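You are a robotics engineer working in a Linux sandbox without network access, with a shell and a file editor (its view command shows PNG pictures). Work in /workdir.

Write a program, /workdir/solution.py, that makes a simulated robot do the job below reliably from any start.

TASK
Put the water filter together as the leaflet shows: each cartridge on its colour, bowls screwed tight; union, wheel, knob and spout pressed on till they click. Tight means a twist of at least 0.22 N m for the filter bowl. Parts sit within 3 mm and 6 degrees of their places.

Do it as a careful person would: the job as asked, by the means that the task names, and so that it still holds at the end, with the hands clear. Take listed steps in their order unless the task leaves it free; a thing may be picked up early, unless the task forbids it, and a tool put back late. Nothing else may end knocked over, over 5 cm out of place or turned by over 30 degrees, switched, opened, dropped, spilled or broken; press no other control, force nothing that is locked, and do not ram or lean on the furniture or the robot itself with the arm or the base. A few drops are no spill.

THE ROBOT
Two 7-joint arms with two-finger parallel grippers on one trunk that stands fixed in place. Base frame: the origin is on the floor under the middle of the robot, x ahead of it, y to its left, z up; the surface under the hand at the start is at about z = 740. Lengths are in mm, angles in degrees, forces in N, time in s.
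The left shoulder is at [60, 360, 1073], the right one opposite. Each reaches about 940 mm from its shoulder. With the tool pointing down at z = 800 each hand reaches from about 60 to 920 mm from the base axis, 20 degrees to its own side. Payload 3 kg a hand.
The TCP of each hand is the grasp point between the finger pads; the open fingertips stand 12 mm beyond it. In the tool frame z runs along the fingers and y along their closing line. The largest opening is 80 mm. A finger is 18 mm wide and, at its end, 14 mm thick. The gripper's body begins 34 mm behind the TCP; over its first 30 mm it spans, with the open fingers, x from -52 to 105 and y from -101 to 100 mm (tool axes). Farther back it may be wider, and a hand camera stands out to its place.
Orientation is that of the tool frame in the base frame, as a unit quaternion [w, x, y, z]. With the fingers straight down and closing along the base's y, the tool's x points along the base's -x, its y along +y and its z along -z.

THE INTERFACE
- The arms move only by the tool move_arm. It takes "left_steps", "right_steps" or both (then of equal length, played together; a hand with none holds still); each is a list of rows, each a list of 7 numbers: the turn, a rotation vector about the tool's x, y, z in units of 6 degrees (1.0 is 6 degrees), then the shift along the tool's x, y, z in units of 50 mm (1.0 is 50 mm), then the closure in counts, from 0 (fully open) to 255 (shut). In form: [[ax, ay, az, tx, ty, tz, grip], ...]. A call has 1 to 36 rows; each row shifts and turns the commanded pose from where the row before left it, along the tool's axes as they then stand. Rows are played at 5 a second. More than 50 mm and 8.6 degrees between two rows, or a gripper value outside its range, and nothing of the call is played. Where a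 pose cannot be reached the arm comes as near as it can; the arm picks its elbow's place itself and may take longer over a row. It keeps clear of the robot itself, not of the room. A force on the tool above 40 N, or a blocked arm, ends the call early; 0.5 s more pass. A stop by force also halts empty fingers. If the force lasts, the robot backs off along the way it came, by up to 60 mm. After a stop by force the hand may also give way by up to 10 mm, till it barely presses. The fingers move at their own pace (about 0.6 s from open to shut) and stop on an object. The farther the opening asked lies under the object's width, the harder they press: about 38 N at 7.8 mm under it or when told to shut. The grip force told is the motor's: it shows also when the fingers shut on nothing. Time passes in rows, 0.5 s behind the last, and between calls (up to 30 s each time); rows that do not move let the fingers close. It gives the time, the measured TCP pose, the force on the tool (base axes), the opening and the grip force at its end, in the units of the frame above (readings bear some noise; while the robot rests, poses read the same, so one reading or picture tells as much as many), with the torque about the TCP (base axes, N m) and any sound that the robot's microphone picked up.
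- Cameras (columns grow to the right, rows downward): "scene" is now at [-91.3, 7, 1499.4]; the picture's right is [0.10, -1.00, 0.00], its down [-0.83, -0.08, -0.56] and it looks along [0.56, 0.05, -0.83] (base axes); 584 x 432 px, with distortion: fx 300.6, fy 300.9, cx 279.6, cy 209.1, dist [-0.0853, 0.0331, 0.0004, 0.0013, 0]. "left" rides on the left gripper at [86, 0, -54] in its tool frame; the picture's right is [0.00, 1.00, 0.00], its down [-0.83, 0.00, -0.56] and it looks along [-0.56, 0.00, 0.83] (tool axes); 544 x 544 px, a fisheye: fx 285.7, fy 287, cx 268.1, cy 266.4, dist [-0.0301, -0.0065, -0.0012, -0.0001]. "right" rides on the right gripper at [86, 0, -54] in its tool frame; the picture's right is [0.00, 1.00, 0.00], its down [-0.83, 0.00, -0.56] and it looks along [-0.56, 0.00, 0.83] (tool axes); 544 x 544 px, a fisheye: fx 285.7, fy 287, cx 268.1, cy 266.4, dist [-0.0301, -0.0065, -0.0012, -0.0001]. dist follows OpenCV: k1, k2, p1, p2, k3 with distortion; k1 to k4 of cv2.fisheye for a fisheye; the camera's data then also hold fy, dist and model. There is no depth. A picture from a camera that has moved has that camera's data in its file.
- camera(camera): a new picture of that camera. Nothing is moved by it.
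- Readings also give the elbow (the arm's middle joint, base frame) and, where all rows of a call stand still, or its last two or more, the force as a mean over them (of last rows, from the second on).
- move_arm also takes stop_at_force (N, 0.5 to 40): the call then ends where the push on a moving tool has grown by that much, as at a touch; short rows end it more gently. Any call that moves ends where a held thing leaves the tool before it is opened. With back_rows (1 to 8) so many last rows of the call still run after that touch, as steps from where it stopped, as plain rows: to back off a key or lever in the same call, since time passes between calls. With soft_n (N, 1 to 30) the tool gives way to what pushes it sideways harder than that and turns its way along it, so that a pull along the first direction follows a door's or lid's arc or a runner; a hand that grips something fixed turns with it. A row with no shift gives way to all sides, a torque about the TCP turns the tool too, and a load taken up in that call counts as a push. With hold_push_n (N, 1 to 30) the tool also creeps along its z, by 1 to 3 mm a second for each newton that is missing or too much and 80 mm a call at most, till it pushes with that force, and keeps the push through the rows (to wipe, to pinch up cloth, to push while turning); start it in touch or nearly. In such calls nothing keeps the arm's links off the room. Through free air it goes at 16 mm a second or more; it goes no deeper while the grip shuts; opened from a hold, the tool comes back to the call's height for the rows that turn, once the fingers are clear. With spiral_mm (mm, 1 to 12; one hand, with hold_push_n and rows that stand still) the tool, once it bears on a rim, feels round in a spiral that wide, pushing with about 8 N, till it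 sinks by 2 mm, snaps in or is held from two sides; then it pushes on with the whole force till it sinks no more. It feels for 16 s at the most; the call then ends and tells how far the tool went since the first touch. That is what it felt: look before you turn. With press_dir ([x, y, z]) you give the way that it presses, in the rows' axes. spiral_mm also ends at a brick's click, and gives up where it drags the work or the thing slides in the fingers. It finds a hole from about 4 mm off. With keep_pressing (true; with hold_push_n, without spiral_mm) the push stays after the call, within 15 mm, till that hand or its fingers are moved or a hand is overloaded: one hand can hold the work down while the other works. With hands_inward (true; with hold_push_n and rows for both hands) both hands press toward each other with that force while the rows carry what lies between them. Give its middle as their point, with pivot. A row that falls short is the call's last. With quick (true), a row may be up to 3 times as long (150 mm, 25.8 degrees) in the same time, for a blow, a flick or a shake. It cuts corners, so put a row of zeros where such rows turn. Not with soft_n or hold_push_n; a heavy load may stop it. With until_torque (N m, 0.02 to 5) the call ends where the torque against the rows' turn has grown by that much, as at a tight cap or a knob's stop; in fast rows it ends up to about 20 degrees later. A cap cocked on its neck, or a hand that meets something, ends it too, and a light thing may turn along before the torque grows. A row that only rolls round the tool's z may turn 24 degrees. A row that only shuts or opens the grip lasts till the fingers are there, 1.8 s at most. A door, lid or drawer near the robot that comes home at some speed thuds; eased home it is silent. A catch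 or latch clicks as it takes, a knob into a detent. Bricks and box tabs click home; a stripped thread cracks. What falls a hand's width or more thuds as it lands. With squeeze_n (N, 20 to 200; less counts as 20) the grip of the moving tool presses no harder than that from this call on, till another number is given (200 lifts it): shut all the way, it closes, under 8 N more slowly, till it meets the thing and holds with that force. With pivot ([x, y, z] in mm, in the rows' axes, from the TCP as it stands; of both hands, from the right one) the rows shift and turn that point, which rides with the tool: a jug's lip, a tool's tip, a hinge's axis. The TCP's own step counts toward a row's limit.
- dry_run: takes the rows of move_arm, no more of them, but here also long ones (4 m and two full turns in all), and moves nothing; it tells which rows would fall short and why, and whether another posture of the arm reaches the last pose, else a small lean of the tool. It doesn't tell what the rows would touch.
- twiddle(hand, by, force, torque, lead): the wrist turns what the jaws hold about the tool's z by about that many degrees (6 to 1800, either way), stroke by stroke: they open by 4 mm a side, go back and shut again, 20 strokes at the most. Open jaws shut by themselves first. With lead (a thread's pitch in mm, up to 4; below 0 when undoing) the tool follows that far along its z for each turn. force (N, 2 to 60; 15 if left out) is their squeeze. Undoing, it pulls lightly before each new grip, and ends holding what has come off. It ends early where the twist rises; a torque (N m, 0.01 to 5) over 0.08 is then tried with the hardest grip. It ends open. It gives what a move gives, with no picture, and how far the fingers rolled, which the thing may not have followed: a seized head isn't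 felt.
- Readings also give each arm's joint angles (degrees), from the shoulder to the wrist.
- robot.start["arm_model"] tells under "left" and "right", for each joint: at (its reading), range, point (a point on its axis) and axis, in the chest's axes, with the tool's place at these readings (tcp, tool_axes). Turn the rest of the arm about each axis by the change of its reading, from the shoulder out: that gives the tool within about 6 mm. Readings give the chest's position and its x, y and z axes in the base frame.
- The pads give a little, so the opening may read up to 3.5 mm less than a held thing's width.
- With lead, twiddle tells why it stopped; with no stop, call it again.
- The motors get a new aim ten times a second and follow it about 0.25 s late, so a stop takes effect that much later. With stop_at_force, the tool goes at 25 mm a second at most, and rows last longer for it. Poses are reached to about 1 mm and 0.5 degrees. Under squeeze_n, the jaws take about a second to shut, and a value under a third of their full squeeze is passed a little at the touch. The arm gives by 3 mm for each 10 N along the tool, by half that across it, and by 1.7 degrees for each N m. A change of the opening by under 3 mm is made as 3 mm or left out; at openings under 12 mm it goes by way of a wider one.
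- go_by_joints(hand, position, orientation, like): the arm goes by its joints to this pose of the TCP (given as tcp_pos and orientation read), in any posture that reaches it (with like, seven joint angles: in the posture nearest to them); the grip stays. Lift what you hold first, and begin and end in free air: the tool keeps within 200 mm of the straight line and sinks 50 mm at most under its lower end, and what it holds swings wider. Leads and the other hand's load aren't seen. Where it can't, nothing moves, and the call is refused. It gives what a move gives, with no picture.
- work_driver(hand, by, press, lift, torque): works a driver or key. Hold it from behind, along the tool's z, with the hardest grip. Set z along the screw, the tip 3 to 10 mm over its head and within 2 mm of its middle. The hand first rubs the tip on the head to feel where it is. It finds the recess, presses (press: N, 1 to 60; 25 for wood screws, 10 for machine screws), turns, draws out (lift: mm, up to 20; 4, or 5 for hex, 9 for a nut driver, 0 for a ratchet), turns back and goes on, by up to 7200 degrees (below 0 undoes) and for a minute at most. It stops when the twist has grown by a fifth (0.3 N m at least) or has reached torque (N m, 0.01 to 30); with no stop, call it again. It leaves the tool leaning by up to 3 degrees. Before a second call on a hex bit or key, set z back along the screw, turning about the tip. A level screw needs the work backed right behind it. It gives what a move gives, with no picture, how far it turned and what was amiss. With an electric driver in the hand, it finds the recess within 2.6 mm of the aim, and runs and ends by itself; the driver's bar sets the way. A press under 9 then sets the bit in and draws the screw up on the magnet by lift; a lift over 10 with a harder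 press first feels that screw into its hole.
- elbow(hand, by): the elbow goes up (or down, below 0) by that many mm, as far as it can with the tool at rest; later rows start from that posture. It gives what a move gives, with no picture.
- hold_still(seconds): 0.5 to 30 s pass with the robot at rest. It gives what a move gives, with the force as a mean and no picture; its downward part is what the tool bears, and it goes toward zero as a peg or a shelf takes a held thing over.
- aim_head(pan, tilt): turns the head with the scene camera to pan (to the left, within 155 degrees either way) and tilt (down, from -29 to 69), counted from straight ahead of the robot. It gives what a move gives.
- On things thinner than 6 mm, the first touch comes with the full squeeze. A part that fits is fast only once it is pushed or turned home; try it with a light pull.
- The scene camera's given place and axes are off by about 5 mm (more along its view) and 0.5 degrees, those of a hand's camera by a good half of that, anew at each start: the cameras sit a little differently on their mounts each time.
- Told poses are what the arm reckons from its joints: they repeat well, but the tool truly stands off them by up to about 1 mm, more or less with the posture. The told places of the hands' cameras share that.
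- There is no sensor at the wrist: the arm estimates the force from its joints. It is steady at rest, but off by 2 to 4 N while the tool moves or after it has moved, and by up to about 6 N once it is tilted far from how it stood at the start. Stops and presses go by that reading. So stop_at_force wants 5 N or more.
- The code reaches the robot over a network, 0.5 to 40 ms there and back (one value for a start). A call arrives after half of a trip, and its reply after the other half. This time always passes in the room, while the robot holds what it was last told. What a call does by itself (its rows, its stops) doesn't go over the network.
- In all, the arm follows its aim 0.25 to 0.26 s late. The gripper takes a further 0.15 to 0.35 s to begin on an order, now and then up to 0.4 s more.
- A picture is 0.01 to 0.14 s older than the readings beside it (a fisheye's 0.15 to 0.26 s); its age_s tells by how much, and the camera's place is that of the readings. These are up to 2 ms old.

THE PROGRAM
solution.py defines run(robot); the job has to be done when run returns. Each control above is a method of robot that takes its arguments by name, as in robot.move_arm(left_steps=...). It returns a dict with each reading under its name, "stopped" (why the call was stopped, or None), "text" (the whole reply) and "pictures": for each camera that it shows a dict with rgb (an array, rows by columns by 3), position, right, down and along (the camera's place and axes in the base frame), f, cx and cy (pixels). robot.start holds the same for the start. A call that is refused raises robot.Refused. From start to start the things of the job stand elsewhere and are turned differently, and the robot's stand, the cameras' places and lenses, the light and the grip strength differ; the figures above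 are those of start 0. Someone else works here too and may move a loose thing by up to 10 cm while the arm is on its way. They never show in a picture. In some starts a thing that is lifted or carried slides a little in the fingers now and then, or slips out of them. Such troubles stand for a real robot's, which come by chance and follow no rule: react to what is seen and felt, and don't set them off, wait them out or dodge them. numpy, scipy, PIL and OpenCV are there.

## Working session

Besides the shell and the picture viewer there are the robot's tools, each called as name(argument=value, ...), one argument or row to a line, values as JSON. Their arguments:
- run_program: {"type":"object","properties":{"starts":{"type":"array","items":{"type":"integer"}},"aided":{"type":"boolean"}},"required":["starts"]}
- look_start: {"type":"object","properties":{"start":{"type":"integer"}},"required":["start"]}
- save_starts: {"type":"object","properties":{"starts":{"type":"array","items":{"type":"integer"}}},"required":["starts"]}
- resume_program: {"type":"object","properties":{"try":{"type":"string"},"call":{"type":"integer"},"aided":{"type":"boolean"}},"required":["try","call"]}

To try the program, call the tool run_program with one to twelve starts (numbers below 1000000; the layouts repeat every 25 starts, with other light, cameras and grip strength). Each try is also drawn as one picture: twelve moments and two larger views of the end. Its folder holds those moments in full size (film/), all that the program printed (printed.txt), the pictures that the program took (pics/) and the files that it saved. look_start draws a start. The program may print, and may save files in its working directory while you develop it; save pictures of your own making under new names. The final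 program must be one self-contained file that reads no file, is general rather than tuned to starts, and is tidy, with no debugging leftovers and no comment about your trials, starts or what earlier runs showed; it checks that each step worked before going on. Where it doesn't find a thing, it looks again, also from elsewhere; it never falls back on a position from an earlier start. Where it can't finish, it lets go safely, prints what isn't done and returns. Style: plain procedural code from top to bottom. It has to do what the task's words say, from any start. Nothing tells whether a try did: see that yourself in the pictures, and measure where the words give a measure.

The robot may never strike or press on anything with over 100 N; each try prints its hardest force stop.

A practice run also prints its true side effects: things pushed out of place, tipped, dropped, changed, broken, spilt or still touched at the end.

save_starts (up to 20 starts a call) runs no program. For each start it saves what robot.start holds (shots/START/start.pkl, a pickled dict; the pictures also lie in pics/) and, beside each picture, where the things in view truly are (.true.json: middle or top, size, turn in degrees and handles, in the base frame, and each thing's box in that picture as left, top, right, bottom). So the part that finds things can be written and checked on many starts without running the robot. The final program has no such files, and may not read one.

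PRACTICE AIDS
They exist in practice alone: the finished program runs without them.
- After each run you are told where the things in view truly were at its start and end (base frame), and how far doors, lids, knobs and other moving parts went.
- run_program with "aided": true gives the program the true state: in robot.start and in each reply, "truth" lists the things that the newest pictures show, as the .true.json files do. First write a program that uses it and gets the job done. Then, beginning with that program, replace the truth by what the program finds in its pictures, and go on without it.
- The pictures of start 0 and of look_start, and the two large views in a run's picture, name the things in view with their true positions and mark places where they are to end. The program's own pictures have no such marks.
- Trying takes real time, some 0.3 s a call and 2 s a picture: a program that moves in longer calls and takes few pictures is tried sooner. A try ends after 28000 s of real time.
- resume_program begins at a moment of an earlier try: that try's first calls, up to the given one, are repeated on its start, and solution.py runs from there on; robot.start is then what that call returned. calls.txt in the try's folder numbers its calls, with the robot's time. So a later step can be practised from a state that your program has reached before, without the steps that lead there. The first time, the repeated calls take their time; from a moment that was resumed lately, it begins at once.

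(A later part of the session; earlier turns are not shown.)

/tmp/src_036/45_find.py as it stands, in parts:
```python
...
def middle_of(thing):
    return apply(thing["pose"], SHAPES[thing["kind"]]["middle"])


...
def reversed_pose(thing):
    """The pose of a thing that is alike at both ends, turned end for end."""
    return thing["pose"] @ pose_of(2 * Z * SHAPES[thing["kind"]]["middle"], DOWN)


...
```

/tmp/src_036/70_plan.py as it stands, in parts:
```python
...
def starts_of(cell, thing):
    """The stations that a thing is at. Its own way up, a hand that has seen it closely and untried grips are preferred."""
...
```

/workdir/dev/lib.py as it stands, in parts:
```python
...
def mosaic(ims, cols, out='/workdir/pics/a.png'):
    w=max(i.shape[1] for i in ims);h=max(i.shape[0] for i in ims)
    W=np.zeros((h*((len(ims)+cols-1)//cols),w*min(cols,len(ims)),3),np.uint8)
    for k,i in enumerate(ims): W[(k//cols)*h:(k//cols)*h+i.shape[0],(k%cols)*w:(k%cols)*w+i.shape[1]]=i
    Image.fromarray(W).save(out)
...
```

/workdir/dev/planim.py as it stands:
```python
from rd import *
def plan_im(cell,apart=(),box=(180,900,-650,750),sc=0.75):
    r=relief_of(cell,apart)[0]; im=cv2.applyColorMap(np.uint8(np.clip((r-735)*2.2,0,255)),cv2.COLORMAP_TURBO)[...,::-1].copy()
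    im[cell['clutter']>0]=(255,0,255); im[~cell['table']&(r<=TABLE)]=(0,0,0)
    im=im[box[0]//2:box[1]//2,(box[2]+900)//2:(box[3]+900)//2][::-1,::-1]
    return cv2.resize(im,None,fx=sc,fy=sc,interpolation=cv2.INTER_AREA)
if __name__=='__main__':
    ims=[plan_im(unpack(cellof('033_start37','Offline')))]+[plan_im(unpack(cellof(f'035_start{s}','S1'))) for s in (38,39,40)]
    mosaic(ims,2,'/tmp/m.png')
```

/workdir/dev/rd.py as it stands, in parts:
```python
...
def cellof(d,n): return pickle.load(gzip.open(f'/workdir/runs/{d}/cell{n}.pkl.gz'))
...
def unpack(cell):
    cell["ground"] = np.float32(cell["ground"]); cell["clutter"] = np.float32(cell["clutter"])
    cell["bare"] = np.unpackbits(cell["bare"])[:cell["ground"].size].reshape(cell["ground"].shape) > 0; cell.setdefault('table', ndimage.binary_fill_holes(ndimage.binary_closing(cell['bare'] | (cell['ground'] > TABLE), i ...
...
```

```bash
cd /workdir; cp /tmp/sol_036.py solution.py
cat src/45_find.py
```

```text
# ---------------------------------------------------------------------------
# Finding things: by their paint first, then by their edges.
# ---------------------------------------------------------------------------

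# From log colours: green to red, warm to cool, dark to bright. A tint is counted from the table's wood and has a spread.
TINT_AXES = np.float32([(1, -1.55, 0.55), (0, -1, 1), (1 / 3, 1 / 3, 1 / 3)])
TINTS = {
    "white": (0.0, 0.19, 0.2, 0.04, 0.06, 0.4),
    "red": (0.82, 0.03, -0.7, 0.25, 0.13, 0.7),
    "green": (-0.85, -0.23, -0.5, 0.25, 0.14, 0.7),
    "blue": (-0.18, 0.70, -0.7, 0.17, 0.18, 0.7),
    "orange": (0.07, -0.63, -0.7, 0.11, 0.18, 0.7),
    "cream": (-0.10, -0.09, -0.2, 0.04, 0.10, 0.55),
    "black": (-0.12, 0.10, -1.4, 0.15, 0.13, 0.3),
    "grey": (-0.015, 0.25, -0.35, 0.035, 0.05, 0.35),
    "metal": (-0.02, 0.17, -0.3, 0.07, 0.07, 0.55),
    "mat": (-0.235, 0.09, -0.25, 0.04, 0.06, 0.45),
    "wood": (0.0, -0.02, -0.1, 0.02, 0.08, 0.4),
}
WOOD_BY_WHITE = (-0.015, -0.23, 0.06)
TURNED = {"base": 3, "leaflet": 2, "union": 8, "spout": 4}
REST_TILTS = {"leaflet": (-60,), "disc": (0, 37, 180), "bowl": (90, 0), "strainer": (0, 90), "union": (0, 20, 45, 90),
              "spout": (0, 90), "wheel": (0, 20, 90), "knob": (0, 20, 90), **{paint: (0, 90) for paint in CARTRIDGES}}
REST_HEIGHTS = {"base": (TABLE,), "leaflet": (TABLE,), "seal": (TRAY_TOP + 8, TRAY_TOP, TABLE)}
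ON_BASE = (TABLE + PLATE, TABLE + PLATE + 9, TABLE + PLATE + 18)
SHINY = ("spout", "strainer")
CONVINCING, DOUBTFUL = 0.4, 0.25
PITCH = 2.0
FLOOR_PLAN = grid(np.arange(0, 1200, PITCH), np.arange(-900, 1000, PITCH), [TABLE])[:, :, 0]


def cells_of(points):
    index = np.round((points[..., :2] - FLOOR_PLAN[0, 0, :2]) / PITCH).astype(int)
    return index[..., 0].clip(0, FLOOR_PLAN.shape[0] - 1), index[..., 1].clip(0, FLOOR_PLAN.shape[1] - 1)


def distance_to(area):
    return cv2.distanceTransform(np.uint8(~area), cv2.DIST_L2, cv2.DIST_MASK_PRECISE) * PITCH


def add_paints(view):
    """Adds, for each paint, how sure each pixel is to be of it and not of the table or a tray."""
    logs = np.log(cv2.GaussianBlur(view["rgb"].astype(np.float32), (0, 0), 0.8) + 4)
    tint = logs @ TINT_AXES.T
    palm = project(view, apply(view["gripper"][1], grid([20], np.arange(-30, 31, 5), [-42, -46, -50]).reshape(-1, 3)))
    table = project(view, FLOOR_PLAN[::3, ::3].reshape(-1, 3))
    sample, wood = lookup(tint, table[lookup(view["clear"], table) > 0.99]), lookup(tint, palm).mean(0) + WOOD_BY_WHITE
    for spread in (0.03, 0.02, 0.02, 0.02):
        weight = np.exp(-0.5 * (((sample - wood) / [spread, 0.06, 0.4]) ** 2).sum(1))
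        wood = (weight @ sample + 20 * wood) / (weight.sum() + 20)
    tint -= np.float32(wood)
    thin_dark = cv2.morphologyEx(tint[..., 2], cv2.MORPH_BLACKHAT, np.ones((9, 9), np.uint8))
    tint[..., 2] = np.maximum(tint[..., 2] - np.maximum(thin_dark - 0.15, 0), -1.4)
    like = {name: np.exp(-0.5 * (((tint - np.float32(t[:3])) / np.float32(t[3:])) ** 2).sum(2)) for name, t in TINTS.items()}
    ground = {"wood": 2 * like["wood"], "mat": 2 * like["mat"]}
    sure = {name: value / (value + sum(v for key, v in ground.items() if key != name) + 0.05) for name, value in like.items()}
    smooth = cv2.GaussianBlur(logs[..., 1], (0, 0), 1.5)
    steps = 4.5 * sum(slope ** 2 for slope in np.gradient(smooth))
    sparkle = cv2.GaussianBlur((cv2.GaussianBlur(logs[..., 1] ** 2, (0, 0), 1.5) - smooth ** 2 - steps).clip(0), (0, 0), 1)
    sure["metal"] = np.maximum(sure["metal"], sparkle / (sparkle + 0.005))
    view["paints"] = {PAINT[name]: np.uint8(255 * value) for name, value in sure.items()}


def bodies(things):
    return [(SHAPES[thing["kind"]], thing["pose"]) for thing in things]


def among(thing, things):
    return any(thing is other for other in things)


def middle_of(thing):
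    return apply(thing["pose"], SHAPES[thing["kind"]]["middle"])


def skin_of(thing):
    return apply(thing["pose"], SHAPES[thing["kind"]]["skin"][:, :3])


def hull_in(view, points):
    return cv2.convexHull(project(view, points).round().astype(np.int32))


def uncovered(view, things, table):
    """The part of a picture that lies over the table and shows neither the gripper nor one of these things."""
    mask = cv2.fillConvexPoly(np.zeros_like(view["clear"]), hull_in(view, table + 12 * unit(table.mean(0) - table)), 1) * view["clear"]
    for thing in things:
        hull = hull_in(view, skin_of(thing))
        cv2.polylines(cv2.fillConvexPoly(mask, hull, 0), [hull], True, 0, 3)
    return mask


def paint_volume(views, masks, paints, points):
    """For each paint, how much of it the pictures show in line with each point of a grid."""
    rows = points.reshape(-1, *points.shape[-2:])
    size, sparse = rows.shape[1::-1], cv2.resize(rows, (rows.shape[1] // 4, len(rows)))
    totals, weights = dict.fromkeys(paints, 0), 255 * 0.3 / 400 ** 2
    for view, mask in zip(views, masks):
        pixels = cv2.resize(np.float32(project(view, sparse)), size)
        nearness = cv2.resize(np.float32(np.linalg.norm(sparse - view["pose"][:3, 3], axis=2) ** -2), size)
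        weight = nearness * cv2.remap(mask, pixels, None, cv2.INTER_NEAREST)
        weights += weight
        for paint in paints:
            totals[paint] += weight * cv2.remap(view["paints"][paint], pixels, None, cv2.INTER_LINEAR)
    return {paint: ((total / weights / 255) ** 2).reshape(points.shape[:-1]) for paint, total in totals.items()}


def floors_of(kind):
    return REST_HEIGHTS.get(kind, (TABLE, TRAY_TOP))


def rest_poses(kind, floors, step):
    """The ways in which a thing may rest on floors of these heights, each with its middle over the origin."""
    shape, poses = SHAPES[kind], []
    for tilt in REST_TILTS.get(kind, (0,)):
        level = tilt % 180 == 0
        count = 1 if level and kind not in TURNED else int(np.clip(3 * shape["radius"] / step, 12, 72))
        yaws = range(-45, 46, 3) if kind == "leaflet" else np.arange(count) * 360 / count
        spins = [0] if level else {"union": range(0, 360, 45), "spout": (0, 180)}.get(kind, [0])
        for yaw, spin in itertools.product(yaws, spins):
            rotation = turn(Z * yaw) @ turn(Y * tilt) @ turn(Z * spin)
            lowest = (shape["skin"][:, :3] @ rotation[2]).min()
            poses += [pose_of([*-(rotation @ shape["middle"])[:2], floor - lowest], rotation) for floor in floors]
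    return poses


def template(shape, gap):
    """Points on a shape that should show their paint, and points a gap beside it that should not."""
    skin, inside = RANDOM.permutation(shape["skin"][shape["skin"][:, 6] != PAINT["glass"]]), []
    paints, counts = np.unique(skin[:, 6], return_counts=True)
    for paint, share in zip(paints, counts ** 0.5 / (counts ** 0.5).sum()):
        own = skin[skin[:, 6] == paint][:int(80 * share) + 1]
        inside += [[*(point[:3] - point[3:6]), paint, share / len(own)] for point in own]
    beside = skin[skin[:, 6] == paints[counts.argmax()]]
    beside[:, :3] += gap * beside[:, 3:6]
    return np.array(inside), beside[cKDTree(skin[:, :3]).query(beside[:, :3])[0] > 0.85 * gap]


def paint_scores(kind, floors, views, masks, centre, reach, step):
    """A grid of places, how well the paint agrees with a thing at each, and its rest poses at their best places, best first."""
    shape, poses = SHAPES[kind], rest_poses(kind, floors, step)
    gap, bias = 6 + shape["radius"] / 12, 1.0 if kind in SHINY else 0.7
    inside, beside = template(shape, gap)
    rim = int((1.1 * shape["radius"] + 6) / step) + 3
    top = max(apply(pose, beside[:, :3])[:, 2].max() for pose in poses)
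    xs, ys = (middle + step * np.arange(-(half // step) - rim, half // step + rim + 1) for middle, half in zip(centre, reach))
    volume = paint_volume(views, masks, set(inside[:, 3]), np.moveaxis(grid(xs, ys, np.arange(TABLE, top + step, step)), 2, 0))
    places = grid(xs[rim:-rim], ys[rim:-rim])
    best, ranked = np.zeros(places.shape[:2], np.float32), []
    for pose in poses:
        score, footprint = np.zeros_like(best), cKDTree(apply(pose, shape["skin"][:, :3])[:, :2])
        level = beside[footprint.query(apply(pose, beside[:, :3])[:, :2], distance_upper_bound=gap)[0] > 0.45 * gap][:50]
        marks = np.vstack([inside, np.column_stack([level[:, :3], level[:, 6], np.full(len(level), -bias / len(level))])])
        cells = np.round((apply(pose, marks[:, :3]) - TABLE * Z) / step + [rim, rim, 0]).astype(int).clip(0)
        for (i, j, k), (paint, weight) in zip(cells, marks[:, 3:]):
            score += np.float32(weight) * volume[paint][k, i:i + score.shape[0], j:j + score.shape[1]]
        best = np.maximum(best, score)
        ranked.append((score.max(), shifted(pose, [*places.reshape(-1, 2)[score.argmax()], 0])))
    return places, best, [pose for _, pose in sorted(ranked, key=lambda entry: -entry[0])]


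def shown_share(view, points, others):
    """The share of some points that a picture shows, and that other things don't hide."""
    eye, shown = view["pose"][:3, 3], lookup(view["clear"], project(view, points)) > 0.5
    if shown.any():
        shown &= cast_all(others, eye, unit(points - eye))[0] > np.linalg.norm(points - eye, axis=1) - 1
    return shown.mean()


def skin_sample(thing):
    skin = skin_of(thing)
    return skin[::len(skin) // 40 + 1]


def best_views(views, thing, count, others=()):
    """Near views that show a thing well, from different sides."""
    points, toward = skin_sample(thing), np.array([view["pose"][:3, 3] for view in views]) - middle_of(thing)
    worth = np.array([shown_share(view, points, ()) for view in views]) ** 2 / np.linalg.norm(toward, axis=1)
    for rank, k in enumerate(np.argsort(-worth)):
        worth[k] *= 0.1 + shown_share(views[k], points, others) if rank < 2 * count else 0.1
    chosen = []
    while len(chosen) < count and worth.max() > 0:
        chosen.append(worth.argmax())
        worth *= np.minimum(1, 0.5 + angle_between(toward, toward[chosen[-1]]) / 60)
        worth[chosen] = 0
    return [views[k] for k in chosen]


def paint_match(shape, pose, views, others):
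    """The share of a shape's visible skin that shows its paint."""
    skin = RANDOM.permutation(shape["skin"][shape["skin"][:, 6] != PAINT["glass"]])[:300]
    points, normals, found = apply(pose, skin[:, :3]), skin[:, 3:6] @ pose[:3, :3].T, []
    for view in views:
        eye = view["pose"][:3, 3]
        rays, pixels = unit(points - eye), project(view, points)
        shown = ((rays * normals).sum(1) < -0.35) & (lookup(view["within"], pixels) > 0.99)
        shown &= cast_all([(shape, pose), view["gripper"], *others], eye, rays)[0] > np.linalg.norm(points - eye, axis=1) - 2
        found += [lookup(view["paints"][paint], pixels[shown & (skin[:, 6] == paint)]) for paint in set(skin[shown, 6])]
    return np.concatenate(found).mean() if found else 0.0


def tilt_of(pose):
    return angle_between(pose[:3, 2], Z)


def askew(pose):
    return abs((tilt_of(pose) + 45) % 90 - 45)


def reversed_pose(thing):
    """The pose of a thing that is alike at both ends, turned end for end."""
    return thing["pose"] @ pose_of(2 * Z * SHAPES[thing["kind"]]["middle"], DOWN)


def point_along(thing, direction):
    if thing["kind"] in REVERSIBLE and thing["pose"][:3, 2] @ direction < 0:
        thing["pose"] = reversed_pose(thing)


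def doubts(kind, pose, scale=1.0):
    """The ways in which a resting thing may be off a guessed pose."""
    radius, spin = SHAPES[kind]["radius"], TURNED.get(kind, 0)
    if kind in ("base", "leaflet"):
        return scale * freedoms((radius / 40, radius / 40, 0.5), (0, 0, spin))
    tilt = min(7, 150 / radius) / (3 if abs(pose[2, 2]) > 0.99 else 1)
    return scale * np.vstack([freedoms((2, 2, 1)), freedoms(tilt=(tilt, tilt, spin), axes=pose[:3, :3]).reshape(-1, 6)])


def settle(thing, views, things, scale=1.0):
    """The thing drawn onto the edges in the pictures, with a rating from 0 to 1 of how well they show it."""
    kind, shape = thing["kind"], SHAPES[thing["kind"]]
    others = [(SHAPES[other["kind"]], thing["pose"] @ other["seat"] if kind == "base" and "seat" in other else other["pose"])
              for other in things if other is not thing]
    views = best_views(views, thing, 4, others)
    if not views:
        return {**thing, "rating": 0.0}
    pose, matched = fit_pose(shape, thing["pose"], views, doubts(kind, thing["pose"], scale), others)
    if kind == "strainer" and askew(pose) < 8:
        square = turn_onto(pose[:3, 2], Z * np.sign(pose[2, 2]) if abs(pose[2, 2]) > 0.5 else pose[:3, 2] * [1, 1, 0])
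        pose = nudged(pose, np.r_[0, 0, 0, turn_vector(square)], apply(pose, shape["middle"]))
        pose, matched = refine_pose(shape, pose, views, freedoms((1, 1, 1), (0, 0, 2)), others)
    painted = paint_match(shape, pose, views, others)
    return {**thing, "pose": pose, "rating": matched * painted ** 0.5, "matched": matched, "painted": painted}


def most_credible(guesses, floors):
    """The best rated guess at a thing, with less for a pose that is an odd one to rest in."""
    merits = []
    for thing in guesses:
        hovering = np.abs(skin_of(thing)[:, 2].min() - floors).min()
        odd = 0.06 * np.clip(hovering - 1.5, 0, 6) + 0.01 * np.clip(askew(thing["pose"]) - 2, 0, 8) + 0.15 * (tilt_of(thing["pose"]) > 150)
        merits.append(thing["rating"] * (1 - odd))
    return guesses[np.argmax(merits)]


def identify(kind, floors, views, masks, things, place, step):
    """The best rated pose of a thing that lies at about this place."""
    radius, guesses, tilts = SHAPES[kind]["radius"], [], []
    for pose in paint_scores(kind, floors, views, masks, place, (4 * step, 4 * step), step)[2]:
        ends = apply(pose, np.diag([radius * (kind in TURNED), 0, radius]))
        if all(np.abs(ends - other).max() > 6 for _, other in guesses) and tilts.count(round(tilt_of(pose))) < 2 + (kind in TURNED):
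            guesses.append((pose, ends))
            tilts.append(round(tilt_of(pose)))
    best = most_credible([settle({"kind": kind, "pose": pose}, views, things) for pose, _ in guesses], floors)
    for scale in (2.5, 2.5, 1) if best["rating"] > 0.15 else ():
        best = most_credible([best, settle(best, views, things, scale)], floors)
    return best


def search(kind, floors, views, things, table, likely, count=1, hints=()):
    """The most credible things of a kind apart from those known, given a plan of likely places and some to try first."""
    radius, area = SHAPES[kind]["radius"], FLOOR_PLAN[likely > 0][:, :2]
    covering = [thing for thing in things if kind != "base" and (thing["kind"] != "base" or floors != ON_BASE)]
    masks, step = [uncovered(view, covering, table) for view in views], max(5, radius // 22)
    places, scores, _ = paint_scores(kind, floors, views, masks, (area.max(0) + area.min(0)) / 2, np.ptp(area, axis=0) / 2, step)
    solid = [thing for thing in covering if thing["kind"] not in ("holder", "pedestal")]
    likely = likely * np.where(height_map(solid) > 0, 0.5, 1)
    best = scores * likely[cells_of(places)] ** 2
    peaks = np.argwhere((best == ndimage.maximum_filter(best, 5)) & (best > max(0.3 * best.max(), 0.01)))
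    found = []
    for rank, place in enumerate([*hints, *places[tuple(peaks.T)][np.argsort(-best[tuple(peaks.T)])[:20]]]):
        thing = identify(kind, floors, views, masks, things, place, step / 2)
        shown = [shown_share(view, skin_sample(thing), bodies(solid)) for view in best_views(views, thing, 4, bodies(solid))]
        thing["credit"] = thing["rating"] * likely[cells_of(middle_of(thing))] * min(1, 0.2 + sum(shown) / 4)
        rivals = [other for other in found if np.linalg.norm(middle_of(thing) - middle_of(other)) < 0.7 * radius]
        if all(thing["credit"] > other["credit"] for other in rivals):
            found = [other for other in found if not among(other, rivals)] + [thing]
        if rank > count + len(hints) and sum(other["credit"] > CONVINCING for other in found) >= count:
            break
    found.sort(key=lambda thing: -thing["credit"])
    note(kind, [check(DEBUG["cell"], t) + f" c{t['credit']:.2f}" for t in found[:count + 1]])  #DEBUG
    return [thing for thing in found[:count] if thing["credit"] > 0.8 * DOUBTFUL]


def ground_paints(views, things, table):
    """How much wood and how much tray the pictures show all over the floor plan."""
    masks = [uncovered(view, things, table) for view in views]
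    return [paint_volume(views, masks, [PAINT[paint]], FLOOR_PLAN + (height - TABLE) * Z)[PAINT[paint]]
            for paint, height in (("wood", TABLE), ("mat", TRAY_TOP))]


def find_trays(mat):
    """The poses of the trays, from a plan of their paint."""
    painted = ndimage.binary_opening(mat > 0.3, iterations=2)
    patches = ndimage.label(distance_to(painted) < 40)[0] * painted
    sizes, trays = np.bincount(patches.ravel()), []
    for patch in np.flatnonzero(sizes * PITCH ** 2 > 0.4 * TRAY[0] * TRAY[1])[1:]:
        middle, (length, breadth), angle = cv2.minAreaRect(FLOOR_PLAN[patches == patch][:, :2].astype(np.float32))
        trays.append(pose_of([*middle, TRAY_TOP], turn(Z * (angle + 90 * (length < breadth)))))
    return trays


def find_fixtures(views, things, trays):
    """The pedestals and holders, which one of the trays bears."""
    fits = []
    for tray, yaw in itertools.product(trays, (0, 180)):
        guess = tray @ pose_of(rotation=turn(Z * yaw))
        fits.append(fit_pose(SHAPES["fixtures"], guess, best_views(views, {"kind": "fixtures", "pose": guess}, 5),
                             freedoms((2, 2, 0), (0, 0, 0.6)), bodies(things)))
    rack = max(fits, key=lambda fit: fit[1])[0] if fits else None
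    return [{"kind": kind, "pose": rack @ pose_of([x, y, 0])} for kind, x, y in FIXTURES if fits]


def find_table(views):
    """Points along the table's edge."""
    points = grid(np.arange(50, 1300, 8), np.arange(-1200, 1200, 8), [TABLE])[:, :, 0]
    volume = paint_volume(views, [view["clear"] for view in views], [PAINT["wood"], PAINT["mat"]], points)
    top = sum(volume.values())
    patches, _ = ndimage.label(ndimage.binary_opening(ndimage.uniform_filter(top, 3) > 0.15, iterations=4))
    inner = (patches > 0) & (np.bincount(patches.ravel())[patches] > 1000) & ndimage.binary_opening(top > 0.3, iterations=2)
    corners = cv2.convexHull(points[inner][:, :2].astype(np.float32))[:, 0]
    edge = np.linspace(corners, np.roll(corners, 1, 0), 30).reshape(-1, 2)
    return np.column_stack([edge, np.full(len(edge), TABLE)])
```

```bash
cd /workdir; cat src/20_shapes.py src/40_camera.py
```

```text
# ---------------------------------------------------------------------------
# Shapes: turned profiles and boxes, each face with a paint.
# ---------------------------------------------------------------------------

PAINTS = ["white", "red", "green", "blue", "orange", "cream", "black", "grey", "metal", "mat", "wood", "glass"]
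PAINT = {name: k for k, name in enumerate(PAINTS)}


def lathe(paint, profile, at=(0, 0, 0), axis=Z):
    """Faces of a profile of (radius, height[, paint from here on]) points, walked with the solid on the left."""
    faces = []
    for a, b in zip(profile, profile[1:]):
        paint = a[2] if len(a) > 2 else paint
        faces.append([*at, *unit(axis), a[0], a[1], b[0], b[1], PAINT[paint]])
    return faces


def pipe(paint, path, radius):
    return [lathe(paint, [(radius, 0), (radius, np.linalg.norm(b - a))], a, b - a) for a, b in zip(path, path[1:])]


def face_normal(face):
    return unit([face[9] - face[7], face[6] - face[8]])


def ring_of(face, radius, spacing, least):
    """Unit vectors all round a face's axis."""
    count = max(least, int(2 * np.pi * radius / spacing))
    angles = (np.arange(count) + 0.5) * 2 * np.pi / count
    across = turn_onto(Z, face[3:6])
    return np.outer(np.cos(angles), across[:, 0]) + np.outer(np.sin(angles), across[:, 1])


def make_shape(lathes, boxes=(), spacing=2.5):
    """Gathers what seeing and planning need: faces, boxes, rim points, flank points and points on the skin."""
    rims, flanks, skin = [], [], []
    for faces in map(np.array, lathes):
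        closed = np.allclose(faces[0, 6:8], faces[-1, 8:10])
        for a, b in zip(faces, np.roll(faces, -1, 0) if closed else faces[1:]):
            na, nb, out = face_normal(a), face_normal(b), ring_of(a, a[8], spacing, 14)
            convex = na[0] * nb[1] - na[1] * nb[0] > 0
            crease = a[10] != b[10] or (convex and na @ nb < 0.88)
            if a[8] > 0 and (crease or convex):
                rims.append(np.column_stack([a[:3] + a[9] * a[3:6] + a[8] * out, np.cross(a[3:6], out),
                                             na[0] * out + na[1] * a[3:6], nb[0] * out + nb[1] * a[3:6],
                                             np.full(len(out), crease)]))
        for face in faces:
            normal, length = face_normal(face), np.linalg.norm(face[8:10] - face[6:8])
            count = max(1, round(length / spacing))
            for k in range(count):
                radius, height = face[6:8] + (face[8:10] - face[6:8]) * (k + 0.5) / count
                if normal[0] > 0.9 and length > 2:
                    flanks.append([*face[:6], radius, height, *normal])
                out = ring_of(face, radius, 1.6 * spacing, 5)
                skin.append(np.column_stack([face[:3] + height * face[3:6] + radius * out,
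                                             normal[0] * out + normal[1] * face[3:6], np.full(len(out), face[10])]))
    for low, high, paint in boxes:
        for normal in (X, Y, Z, -X, -Y):
            start, stop = np.where(normal > 0, high, low), np.where(normal < 0, low, high)
            side = grid(*[np.linspace(a, b, int(np.ceil((b - a) / 7)) + 1) for a, b in zip(start, stop)])
            skin.append(np.array([[*point, *normal, PAINT[paint]] for point in side.reshape(-1, 3)]))
    skin = np.vstack(skin)
    middle = (skin[:, :3].min(0) + skin[:, :3].max(0)) / 2
    return {"faces": np.array(sum(lathes, [])).reshape(-1, 11), "boxes": list(boxes), "skin": skin,
            "rims": np.vstack(rims + [np.zeros((0, 13))]), "flanks": np.array(flanks).reshape(-1, 10),
            "middle": middle, "radius": np.linalg.norm(skin[:, :3] - middle, axis=1).max() + 2}


def cast(shape, eye, rays):
    """Distance to, and paint of, the first opaque face along each ray; all in the shape's own frame."""
    faces = shape["faces"][shape["faces"][:, 10] != PAINT["glass"]]
    offset, axis = eye - faces[:, :3], faces[:, 3:6]
    r0, z0, r1, z1 = faces[:, 6:10].T
    height, climb, outward = (offset * axis).sum(1), rays @ axis.T, rays @ offset.T
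    flat = np.abs(z1 - z0) < 1e-6
    slope = (r1 - r0) / np.where(flat, 1, z1 - z0)
    radius = r0 + slope * (height - z0)
    a, b, c = 1 - climb ** 2, outward - height * climb, (offset ** 2).sum(1) - height ** 2
    with np.errstate(all="ignore"):
        t = (z0 - height) / climb
        reached = a * t * t + 2 * b * t + c
        best = np.where(flat & (t > 0) & ((reached - r0 ** 2) * (reached - r1 ** 2) <= 0), t, np.inf)
        a, b, c = a - (slope * climb) ** 2, b - radius * slope * climb, c - radius ** 2
        root = np.sqrt(b * b - a * c)
        for t in ((-b - root) / a, (-b + root) / a):
            z = height + t * climb
            best = np.where(~flat & (t > 0) & ((z - z0) * (z - z1) <= 0) & (t < best), t, best)
        paints = list(faces[:, 10])
        for low, high, paint in shape["boxes"]:
            t0, t1 = (low - eye) / rays, (high - eye) / rays
            near, far = np.minimum(t0, t1).max(1), np.maximum(t0, t1).min(1)
            best = np.column_stack([best, np.where((near < far) & (near > 0), near, np.inf)])
            paints.append(PAINT[paint])
    distance = best.min(1)
    return distance, np.where(np.isfinite(distance), np.array(paints, int)[best.argmin(1)], -1)


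def cast_all(things, eye, rays):
    """The same for several (shape, pose) pairs, in the base frame."""
    distance, paint = np.full(len(rays), np.inf), np.full(len(rays), -1)
    for shape, pose in things:
        middle = pose[:3, :3] @ shape["middle"] + pose[:3, 3] - eye
        near = np.flatnonzero((rays @ middle) ** 2 > middle @ middle - shape["radius"] ** 2)
        if len(near):
            d, p = cast(shape, apply(inverse(pose), eye), rays[near] @ pose[:3, :3])
            first = d < distance[near]
            distance[near[first]], paint[near[first]] = d[first], p[first]
    return distance, paint


def outline(shape, eye):
    """Points and tangents of the edges that a shape shows to an eye, in its own frame."""
    rims, flanks = shape["rims"], shape["flanks"]
    first, second = (((eye - rims[:, :3]) * rims[:, k:k + 3]).sum(1) > 0 for k in (6, 9))
    rims = rims[(first != second) | (first & (rims[:, 12] > 0))]
    origin, axis, (radius, height, outward, upward) = flanks[:, :3], flanks[:, 3:6], flanks[:, 6:].T
    eye_height = ((eye - origin) * axis).sum(1)
    toward = eye - origin - eye_height[:, None] * axis
    cosine = (radius * outward - upward * (eye_height - height)) / (np.linalg.norm(toward, axis=1) * outward + 1e-9)
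    shown = np.abs(cosine) < 0.9
    points, tangents = [rims[:, :3]], [rims[:, 3:6]]
    for side in (-1, 1):
        sine = side * np.sqrt(np.clip(1 - cosine ** 2, 0, 1))
        out = cosine[:, None] * unit(toward) + sine[:, None] * np.cross(axis, unit(toward))
        points.append((origin + height[:, None] * axis + radius[:, None] * out)[shown])
        tangents.append((outward[:, None] * axis - upward[:, None] * out)[shown])
    return np.vstack(points), np.vstack(tangents)


# ---------------------------------------------------------------------------
# Pictures, and fitting a shape to the edges in them.
# ---------------------------------------------------------------------------

def lens_radius(view, angle):
    k, s = view["dist"], angle * angle
    return angle * (1 + s * (k[0] + s * (k[1] + s * (k[2] + s * k[3]))))


def project(view, points):
    x, y, z = np.moveaxis(apply(inverse(view["pose"]), points), -1, 0)
    radius = np.hypot(x, y) + 1e-9
    scale = lens_radius(view, np.minimum(np.arctan2(radius, z), 1.5)) / radius
    return np.stack([x * scale * view["f"] + view["cx"], y * scale * view["fy"] + view["cy"]], -1)


def rays_through(view, pixels):
    flat = (pixels - [view["cx"], view["cy"]]) / [view["f"], view["fy"]]
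    angles = np.linspace(0, 1.5, 200)
    angle = np.interp(np.linalg.norm(flat, axis=1), lens_radius(view, angles), angles)
    return np.column_stack([unit(flat) * np.sin(angle)[:, None], np.cos(angle)]) @ view["pose"][:3, :3].T


def lookup(image, pixels):
    """The image's values at (column, row) places, interpolated; zero outside it. Bytes count to 1, shorts in hundredths."""
    flat = np.asarray(pixels, np.float32).reshape(-1, 2)
    padded = np.zeros((len(flat) // 1024 + 1, 1024, 2), np.float32)
    padded.reshape(-1, 2)[:len(flat)] = flat
    values = cv2.remap(image, padded, None, cv2.INTER_LINEAR) / np.float32({"uint8": 255, "int16": 100}.get(image.dtype.name, 1))
    return values.reshape(-1, *image.shape[2:])[:len(flat)].reshape(*np.shape(pixels)[:-1], *image.shape[2:])


def faint_edge(colours):
    """The squared slope of an edge that only half stands out from the grain."""
    return 2 * (2.0 + 0.025 * colours.mean(-1)) ** 2


def make_view(picture, tool, width):
    """A hand camera's picture with its pose, the part that shows the room, and its edges.

    The edges are directions as doubled angles, with a length that saturates at 1."""
    axes = Rotation.from_matrix(np.column_stack([picture["right"], picture["down"], picture["along"]])).as_matrix()
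    view = {**picture, "told": pose_of(picture["position"], axes)}
    view["pose"] = view["told"]
    view["gripper"] = (hand_shape(width, 7), tool)
    height, breadth = picture["rgb"].shape[:2]
    pixels = grid(np.arange(1.5, height, 4), np.arange(1.5, breadth, 4))[..., ::-1]
    hidden = np.isfinite(cast_all([view["gripper"]], view["told"][:3, 3], rays_through(view, pixels.reshape(-1, 2)))[0])
    within = np.linalg.norm(pixels - [view["cx"], view["cy"]], axis=2) < view["f"]
    within[[0, -1]] = within[:, [0, -1]] = False
    for name, mask in (("within", within), ("clear", within & ~ndimage.binary_dilation(hidden.reshape(within.shape), iterations=3))):
        view[name] = cv2.resize(np.uint8(255 * mask), (breadth, height), interpolation=cv2.INTER_NEAREST)
    image = cv2.GaussianBlur(picture["rgb"].astype(np.float32), (0, 0), 1.0)
    gx, gy = (cv2.Scharr(image, -1, dx, 1 - dx) / 32 for dx in (1, 0))
    xx, xy, yy = (gx * gx).sum(2), (gx * gy).sum(2), (gy * gy).sum(2)
    view["image"] = np.int16(100 * image)
    view["edges"] = np.int16(100 * np.dstack([xx - yy, 2 * xy]) / (xx + yy + faint_edge(image))[..., None])
    return view


def seen_edges(shape, pose, view, others):
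    """Those edge points of a shape that nothing hides in a view: place, pixel and the pixel's normal."""
    eye = view["pose"][:3, 3]
    points, tangents = outline(shape, apply(inverse(pose), eye))
    points, tangents = apply(pose, points), tangents @ pose[:3, :3].T
    pixels = project(view, points)
    along = project(view, points + 0.1 * tangents) - pixels
    normals = unit(along)[:, ::-1] * [1, -1]
    reach = np.linalg.norm(points - eye, axis=1)
    shown = (lookup(view["within"], pixels) > 0.99) & (np.linalg.norm(along, axis=1) * reach > 0.03 * view["f"])
    sideways = unit(np.cross(tangents, points - eye)) * 0.15
    free = [cast_all([(shape, pose), view["gripper"], *others], eye, unit(points + side * sideways - eye))[0] > reach - 1.5 for side in (-1, 1)]
    shown &= free[0] | free[1]
    return points[shown], pixels[shown], normals[shown]


def pixel_motion(view, points, about, freedom):
    """How far the points' pixels move for one unit of each freedom (rows of shift and turn)."""
    moves = freedom[:, None, :3] + np.cross(np.radians(freedom[:, None, 3:]), points - about)
    return (project(view, points + 0.01 * moves) - project(view, points)) * 100


def nearest_edges(view, pixels, normals, reach):
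    """How far along each normal the picture's edge lies, and how clear it is (0 to 1)."""
    steps = np.arange(-reach - 2, reach + 2.01, 0.5)
    across, along = pixels[:, None] + steps[:, None] * normals[:, None], normals[:, None, ::-1] * [1, -1]
    profile = sum(lookup(view["image"], across + k * along) for k in (-1.3, 0, 1.3)) / 3
    steps, strength = steps[2:-2], np.linalg.norm(profile[:, 4:] - profile[:, :-4], axis=2) / 2
    left, middle, right = strength[:, :-2], strength[:, 1:-1], strength[:, 2:]
    clearness = middle ** 2 / (middle ** 2 + faint_edge(lookup(view["image"], pixels))[:, None])
    rating = np.where((middle >= left) & (middle > right), clearness * np.exp(-0.5 * (steps[1:-1] / reach * 1.5) ** 2), 0)
    pick = np.arange(len(pixels)), rating.argmax(1)
    between = 0.25 * (left - right)[pick] / np.minimum((left - 2 * middle + right)[pick], -1e-6)
    found = rating[pick] > 0
    return np.where(found, steps[1:-1][pick[1]] + between, 0), np.where(found, clearness[pick], 0)


def search_pose(shape, pose, views, freedom, others):
    """Tries many poses within about two units of each freedom and keeps the one that lies best on edges."""
    about, groups = apply(pose, shape["middle"]), []
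    for view in views:
        points, pixels, normals = seen_edges(shape, pose, view, others)
        keep = RANDOM.permutation(len(points))[:max(60, 300 // len(views))]
        doubled = np.column_stack([normals[:, 0] ** 2 - normals[:, 1] ** 2, 2 * normals[:, 0] * normals[:, 1]])
        groups.append((view["edges"], pixels[keep], doubled[keep], pixel_motion(view, points[keep], about, freedom)))
    total = sum(len(group[1]) for group in groups) + 1e-9
    best = np.zeros((1, len(freedom)))
    for spread, count in ((1.0, 1000), (0.4, 500), (0.2, 400), (0.08, 300)):
        tries = np.vstack([best, best[RANDOM.integers(len(best), size=count)] + RANDOM.normal(0, spread, (count, len(freedom)))])
        score = sum((lookup(edges, pixels + np.tensordot(tries, motion, 1)) * doubled).sum((1, 2))
                    for edges, pixels, doubled, motion in groups) / total - 0.004 * (tries ** 2).sum(1)
        best = tries[np.argsort(-score)[:int(16 * spread) + 3]]
    return nudged(pose, best[0] @ freedom, about)


def refine_pose(shape, pose, views, freedom, others=()):
    """Draws the shape's edges onto the nearest ones in the pictures; gives the pose and the share that matched."""
    gone, matched = np.zeros(len(freedom)), 0.0
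    for reach in (2.5, 2.0, 1.5, 1.5):
        about, rows = apply(pose, shape["middle"]), []
        for view in views:
            points, pixels, normals = seen_edges(shape, pose, view, others)
            if len(points):
                motion = (pixel_motion(view, points, about, freedom) * normals).sum(2).T
                rows.append(np.column_stack([motion, *nearest_edges(view, pixels, normals, reach)]))
        if sum(map(len, rows)) < 12:
            return pose, 0.0
        rows = np.vstack(rows)
        motion, gap, clearness, step = rows[:, :-2], rows[:, -2], rows[:, -1], np.zeros(len(freedom))
        for _ in range(5):
            weight = clearness / (1 + ((gap - motion @ step) / (0.4 * reach)) ** 2) ** 2
            step = np.linalg.solve((motion.T * weight) @ motion + 2 * np.eye(len(step)), (motion.T * weight) @ gap - 2 * gone)
        gone += step
        pose = nudged(pose, step @ freedom, about)
        matched = np.mean(clearness * (np.abs(gap - motion @ step) < 1.0))
    return pose, matched


def fit_pose(shape, pose, views, freedom, others=()):
    return refine_pose(shape, search_pose(shape, pose, views, freedom, others), views, freedom, others)


def freedoms(shift=(0, 0, 0), tilt=(0, 0, 0), axes=np.eye(3)):
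    """Rows of shift and turn along the given axes, each as large as the doubt in that direction."""
    rows = [[*(size * axis), 0, 0, 0] for size, axis in zip(shift, axes.T) if size]
    return np.array(rows + [[0, 0, 0, *(size * axis)] for size, axis in zip(tilt, axes.T) if size])


def calibrate(views, base):
    """How a camera truly sits on its hand, and where the base stands, from several views of the base."""
    shape, doubt = SHAPES["base"], np.array([2.5, 2.5, 4, 0.3, 0.3, 0.3, 20, 20, 0.7, 0.1, 0.1, 3])
    alone = [fit_pose(shape, base, [view], freedoms((3, 3, 3), (0.5, 0.5, 1)))[0] for view in views]

    def placed(x):
        mount = pose_of(x[:3], turn(x[3:6]))
        return mount, nudged(base, x[6:], base[:3, 3]), [{**view, "pose": view["told"] @ mount} for view in views]

    def misfit(x, sightings):
        _, pose, moved = placed(x)
        gaps = [((project(view, apply(pose, points)) - pixels) * normals).sum(1)
                for view, (points, pixels, normals) in zip(moved, sightings)]
        return np.concatenate([np.arcsinh(3 * np.concatenate(gaps)) / 3, x / doubt])

    x = np.zeros(12)
    for reach in (0, 2.5, 1.5, 1.5):
        _, pose, moved = placed(x)
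        sightings = []
        for view, own in zip(moved if reach else views, [pose] * len(views) if reach else alone):
            points, pixels, normals = seen_edges(shape, own, view, ())
            gap, clearness = nearest_edges(view, pixels, normals, max(reach, 1.5))
            sightings.append((apply(inverse(own), points), pixels + gap[:, None] * normals, normals * clearness[:, None]))
        x = least_squares(misfit, x, args=(sightings,)).x
    return placed(x)[:2]
```

```bash
cd /workdir; ls runs/036_start44/s*wheel*.jpg | tr '\n' ' '; python dev/mos.py /tmp/m.png $(ls runs/036_start44/s*_inspect_wheel.jpg | head -9); cat dev/mos.py
```

```text
runs/036_start44/s069_inspect_wheel.jpg runs/036_start44/s070_pregrasp_wheel.jpg runs/036_start44/s071_inspect_wheel.jpg runs/036_start44/s072_inspect_wheel.jpg runs/036_start44/s073_inspect_wheel.jpg runs/036_start44/s074_pregrasp_wheel.jpg runs/036_start44/s075_hover_wheel.jpg runs/036_start44/s076_hover_wheel.jpg runs/036_start44/s077_hover_wheel.jpg runs/036_start44/s078_hover_wheel.jpg runs/036_start44/s079_inspect_wheel.jpg runs/036_start44/s080_inspect_wheel.jpg runs/036_start44/s081_inspect_wheel.jpg runs/036_start44/s082_inspect_wheel.jpg runs/036_start44/s083_inspect_wheel.jpg runs/036_start44/s084_inspect_wheel.jpg runs/036_start44/s085_inspect_wheel.jpg runs/036_start44/s086_inspect_wheel.jpg import sys, numpy as np
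from PIL import Image
ims=[np.array(Image.open(f).convert('RGB')) for f in sys.argv[2:]]
W=max(1100,max(i.shape[1] for i in ims)); rows=[]; cur=[]; w=0
for i in ims:
    if w+i.shape[1]>W: rows.append(cur); cur=[]; w=0
    cur.append(i); w+=i.shape[1]
rows.append(cur)
out=[]
for r in rows:
    h=max(i.shape[0] for i in r); a=np.zeros((h,W,3),np.uint8); x=0
    for i in r: a[:i.shape[0],x:x+i.shape[1]]=i; x+=i.shape[1]
    out.append(a)
Image.fromarray(np.vstack(out)).save(sys.argv[1])
```

View /tmp/m.png

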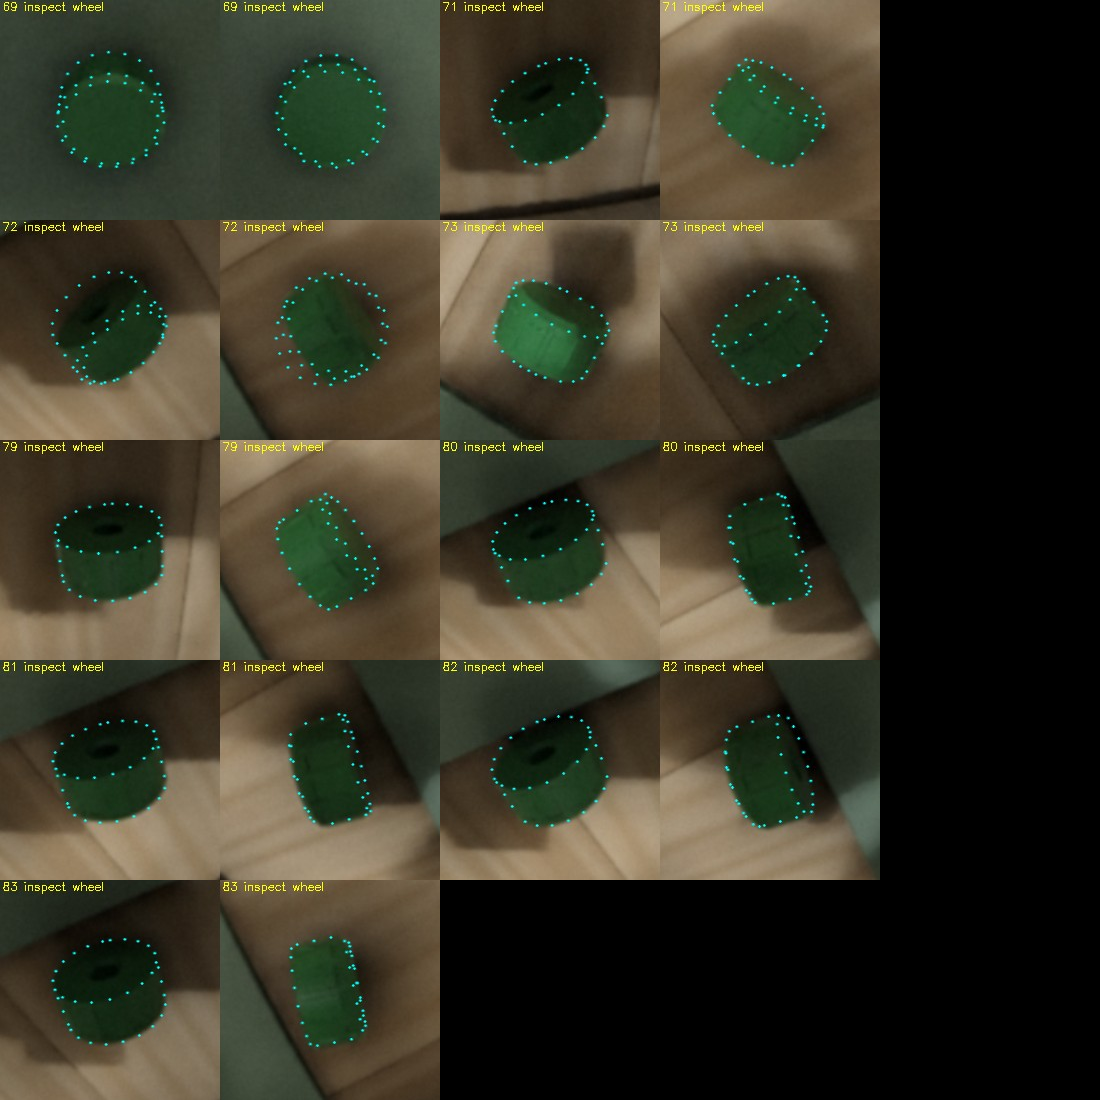

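```bash
cd /workdir/dev; ls ../runs/036_start44/cellS*; cat > /tmp/t.py <<'E'
from planim import *
np.set_printoptions(precision=1,suppress=True,linewidth=160)
ims=[]
for n in ('S2','S3'):
    c=unpack(cellof('036_start44',n))
    t=[t for t in c['things'] if t['kind']=='wheel'][0]; print(middle_of(t),t['pose'][:3,2], c['base']['pose'][:3,3])
    for flip in (0,1):
        u=dict(t,pose=reversed_pose(t)) if flip else t
        c['things']=[u if x['kind']=='wheel' else x for x in c['things']]
        for s in starts_of(c,u): print(flip,s['gap'],s['left'].min(1),s['right'].min(1))
    ims.append(plan_im(c,box=(250,750,-400,200),sc=1.6))
mosaic(ims,2,'/tmp/m.png')
E
python - < /tmp/t.py
```

```text
../runs/036_start44/cellS1.pkl.gz
../runs/036_start44/cellS3.pkl.gz
../runs/036_start44/cellS4.pkl.gz
../runs/036_start44/cellS5.pkl.gzTraceback (most recent call last):
  File "<stdin>", line 5, in <module>
  File "/workdir/dev/rd.py", line 3, in cellof
    def cellof(d,n): return pickle.load(gzip.open(f'/workdir/runs/{d}/cell{n}.pkl.gz'))
                                        ~~~~~~~~~^^^^^^^^^^^^^^^^^^^^^^^^^^^^^^^^^^^^^
    binary_file = GzipFile(filename, gz_mode, compresslevel)
    fileobj = self.myfileobj = builtins.open(filename, mode or 'rb')
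                               ~~~~~~~~~~~~~^^^^^^^^^^^^^^^^^^^^^^^^
FileNotFoundError: [Errno 2] No such file or directory: '/workdir/runs/036_start44/cellS2.pkl.gz'
```

View /tmp/m.png

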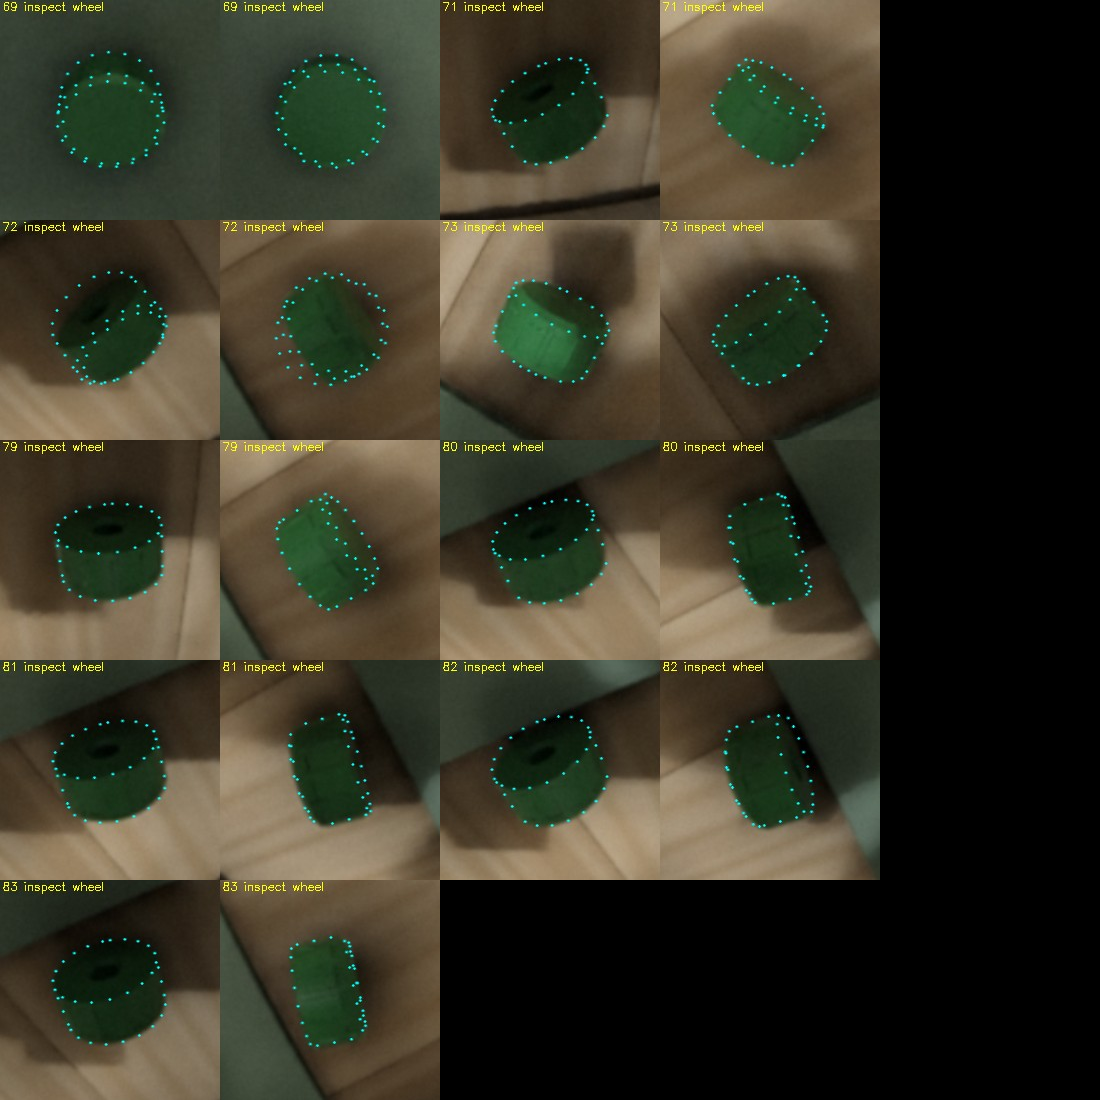

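```bash
cd /workdir/dev; grep -n -E "^(base|leaflet|surveyed|==)|   !" ../runs/036_start44/log.txt | grep -v twiddle | cut -c1-110 | sed -n 1,60p | grep -v "== seal"; sed -i "s/('S2','S3')/('S4','S5')/" /tmp/t.py; python - < /tmp/t.py
```

```text
2:base ['r0.31 d2.1 t0/0 y0 c0.31', 'r0.15 d295.9 t0/0 y-113 c0.15']
3:leaflet ['r0.62 [838, 118, 871] t60 c0.47', 'r0.24 [792, -86, 873] t60 c0.18']
15:surveyed call 82 165.4 314
67:== cream cartridge call 168
101:== black cartridge call 220
117:== orange cartridge call 244
133:== disc 1 call 266
151:== disc 2 call 288
169:== disc 3 call 310
187:== bowl 1 call 332
216:== bowl 2 call 374
245:== bowl 3 call 418
283:== strainer call 475
285:base ['r0.17 d360.5 t0/0 y67 c0.17', 'r0.16 d302.8 t0/0 y61 c0.16']
286:base ['r0.42 d0.6 t0/0 y0 c0.42']
287:leaflet ['r0.77 [840, 117, 872] t60 c0.56']
293:surveyed call 553 1530.5 2038
310:== union call 582
324:   ! move_arm snap stopped in row 11 (left hand): the force on the tool changed by as much as was asked; t
328:== wheel call 607
334:   ! move_arm thud stopped in row 10 (left hand): the held thing left the tool; the commanded pose is now 
335:base ['r0.40 d0.4 t0/0 y0 c0.40', 'r0.18 d352.2 t0/0 y-109 c0.18']
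336:leaflet ['r0.77 [840, 117, 872] t60 c0.62']
340:surveyed call 673 1819.0 2382
383:base ['r0.47 d0.4 t0/0 y0 c0.47', 'r0.21 d317.9 t0/0 y63 c0.21']
384:leaflet ['r0.77 [840, 117, 872] t60 c0.58', 'r0.24 [795, -86, 871] t60 c0.18']
388:surveyed call 789 2130.4 2901
399:   ! move_arm None stopped in row 6 (right hand): the force on the tool passed its limit at 40 N (the read
[506.5 -77.7 755.4] [-0.4  0.9 -0.2] [516.3  58.9 739.9]
0 14.0 [inf inf inf inf inf inf inf inf inf inf inf] [inf inf inf inf inf inf inf inf inf inf inf]
0 7.0 [inf inf inf inf inf inf inf inf inf inf inf] [inf inf inf inf inf inf inf inf inf inf inf]
1 14.0 [inf inf inf inf inf inf inf inf 6.5 5.2 3.5] [inf inf inf inf inf inf inf inf 6.5 3.1 3.5]
1 7.0 [ inf  inf  inf  inf  inf  inf 19.5  inf 17.5 17.2 15.5] [ inf  inf  inf  inf  inf  inf 19.4  inf 17.5 15.1 15.5]
[ 496.9 -105.7  755.3] [-0.1  1.   0.1] [516.2  59.1 740. ]
0 14.0 [inf inf inf inf inf inf inf inf inf inf inf] [inf inf inf inf inf inf inf inf inf inf inf]
0 7.0 [inf inf inf inf inf inf inf inf inf inf inf] [inf inf inf inf inf inf inf inf inf inf inf]
1 14.0 [inf inf inf inf inf inf inf inf inf inf  7.] [inf inf inf inf inf inf inf inf inf inf 6.9]
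1 7.0 [inf inf inf inf inf inf inf inf inf inf 18.] [ inf  inf  inf  inf  inf  inf  inf  inf  inf  inf 17.9]
```

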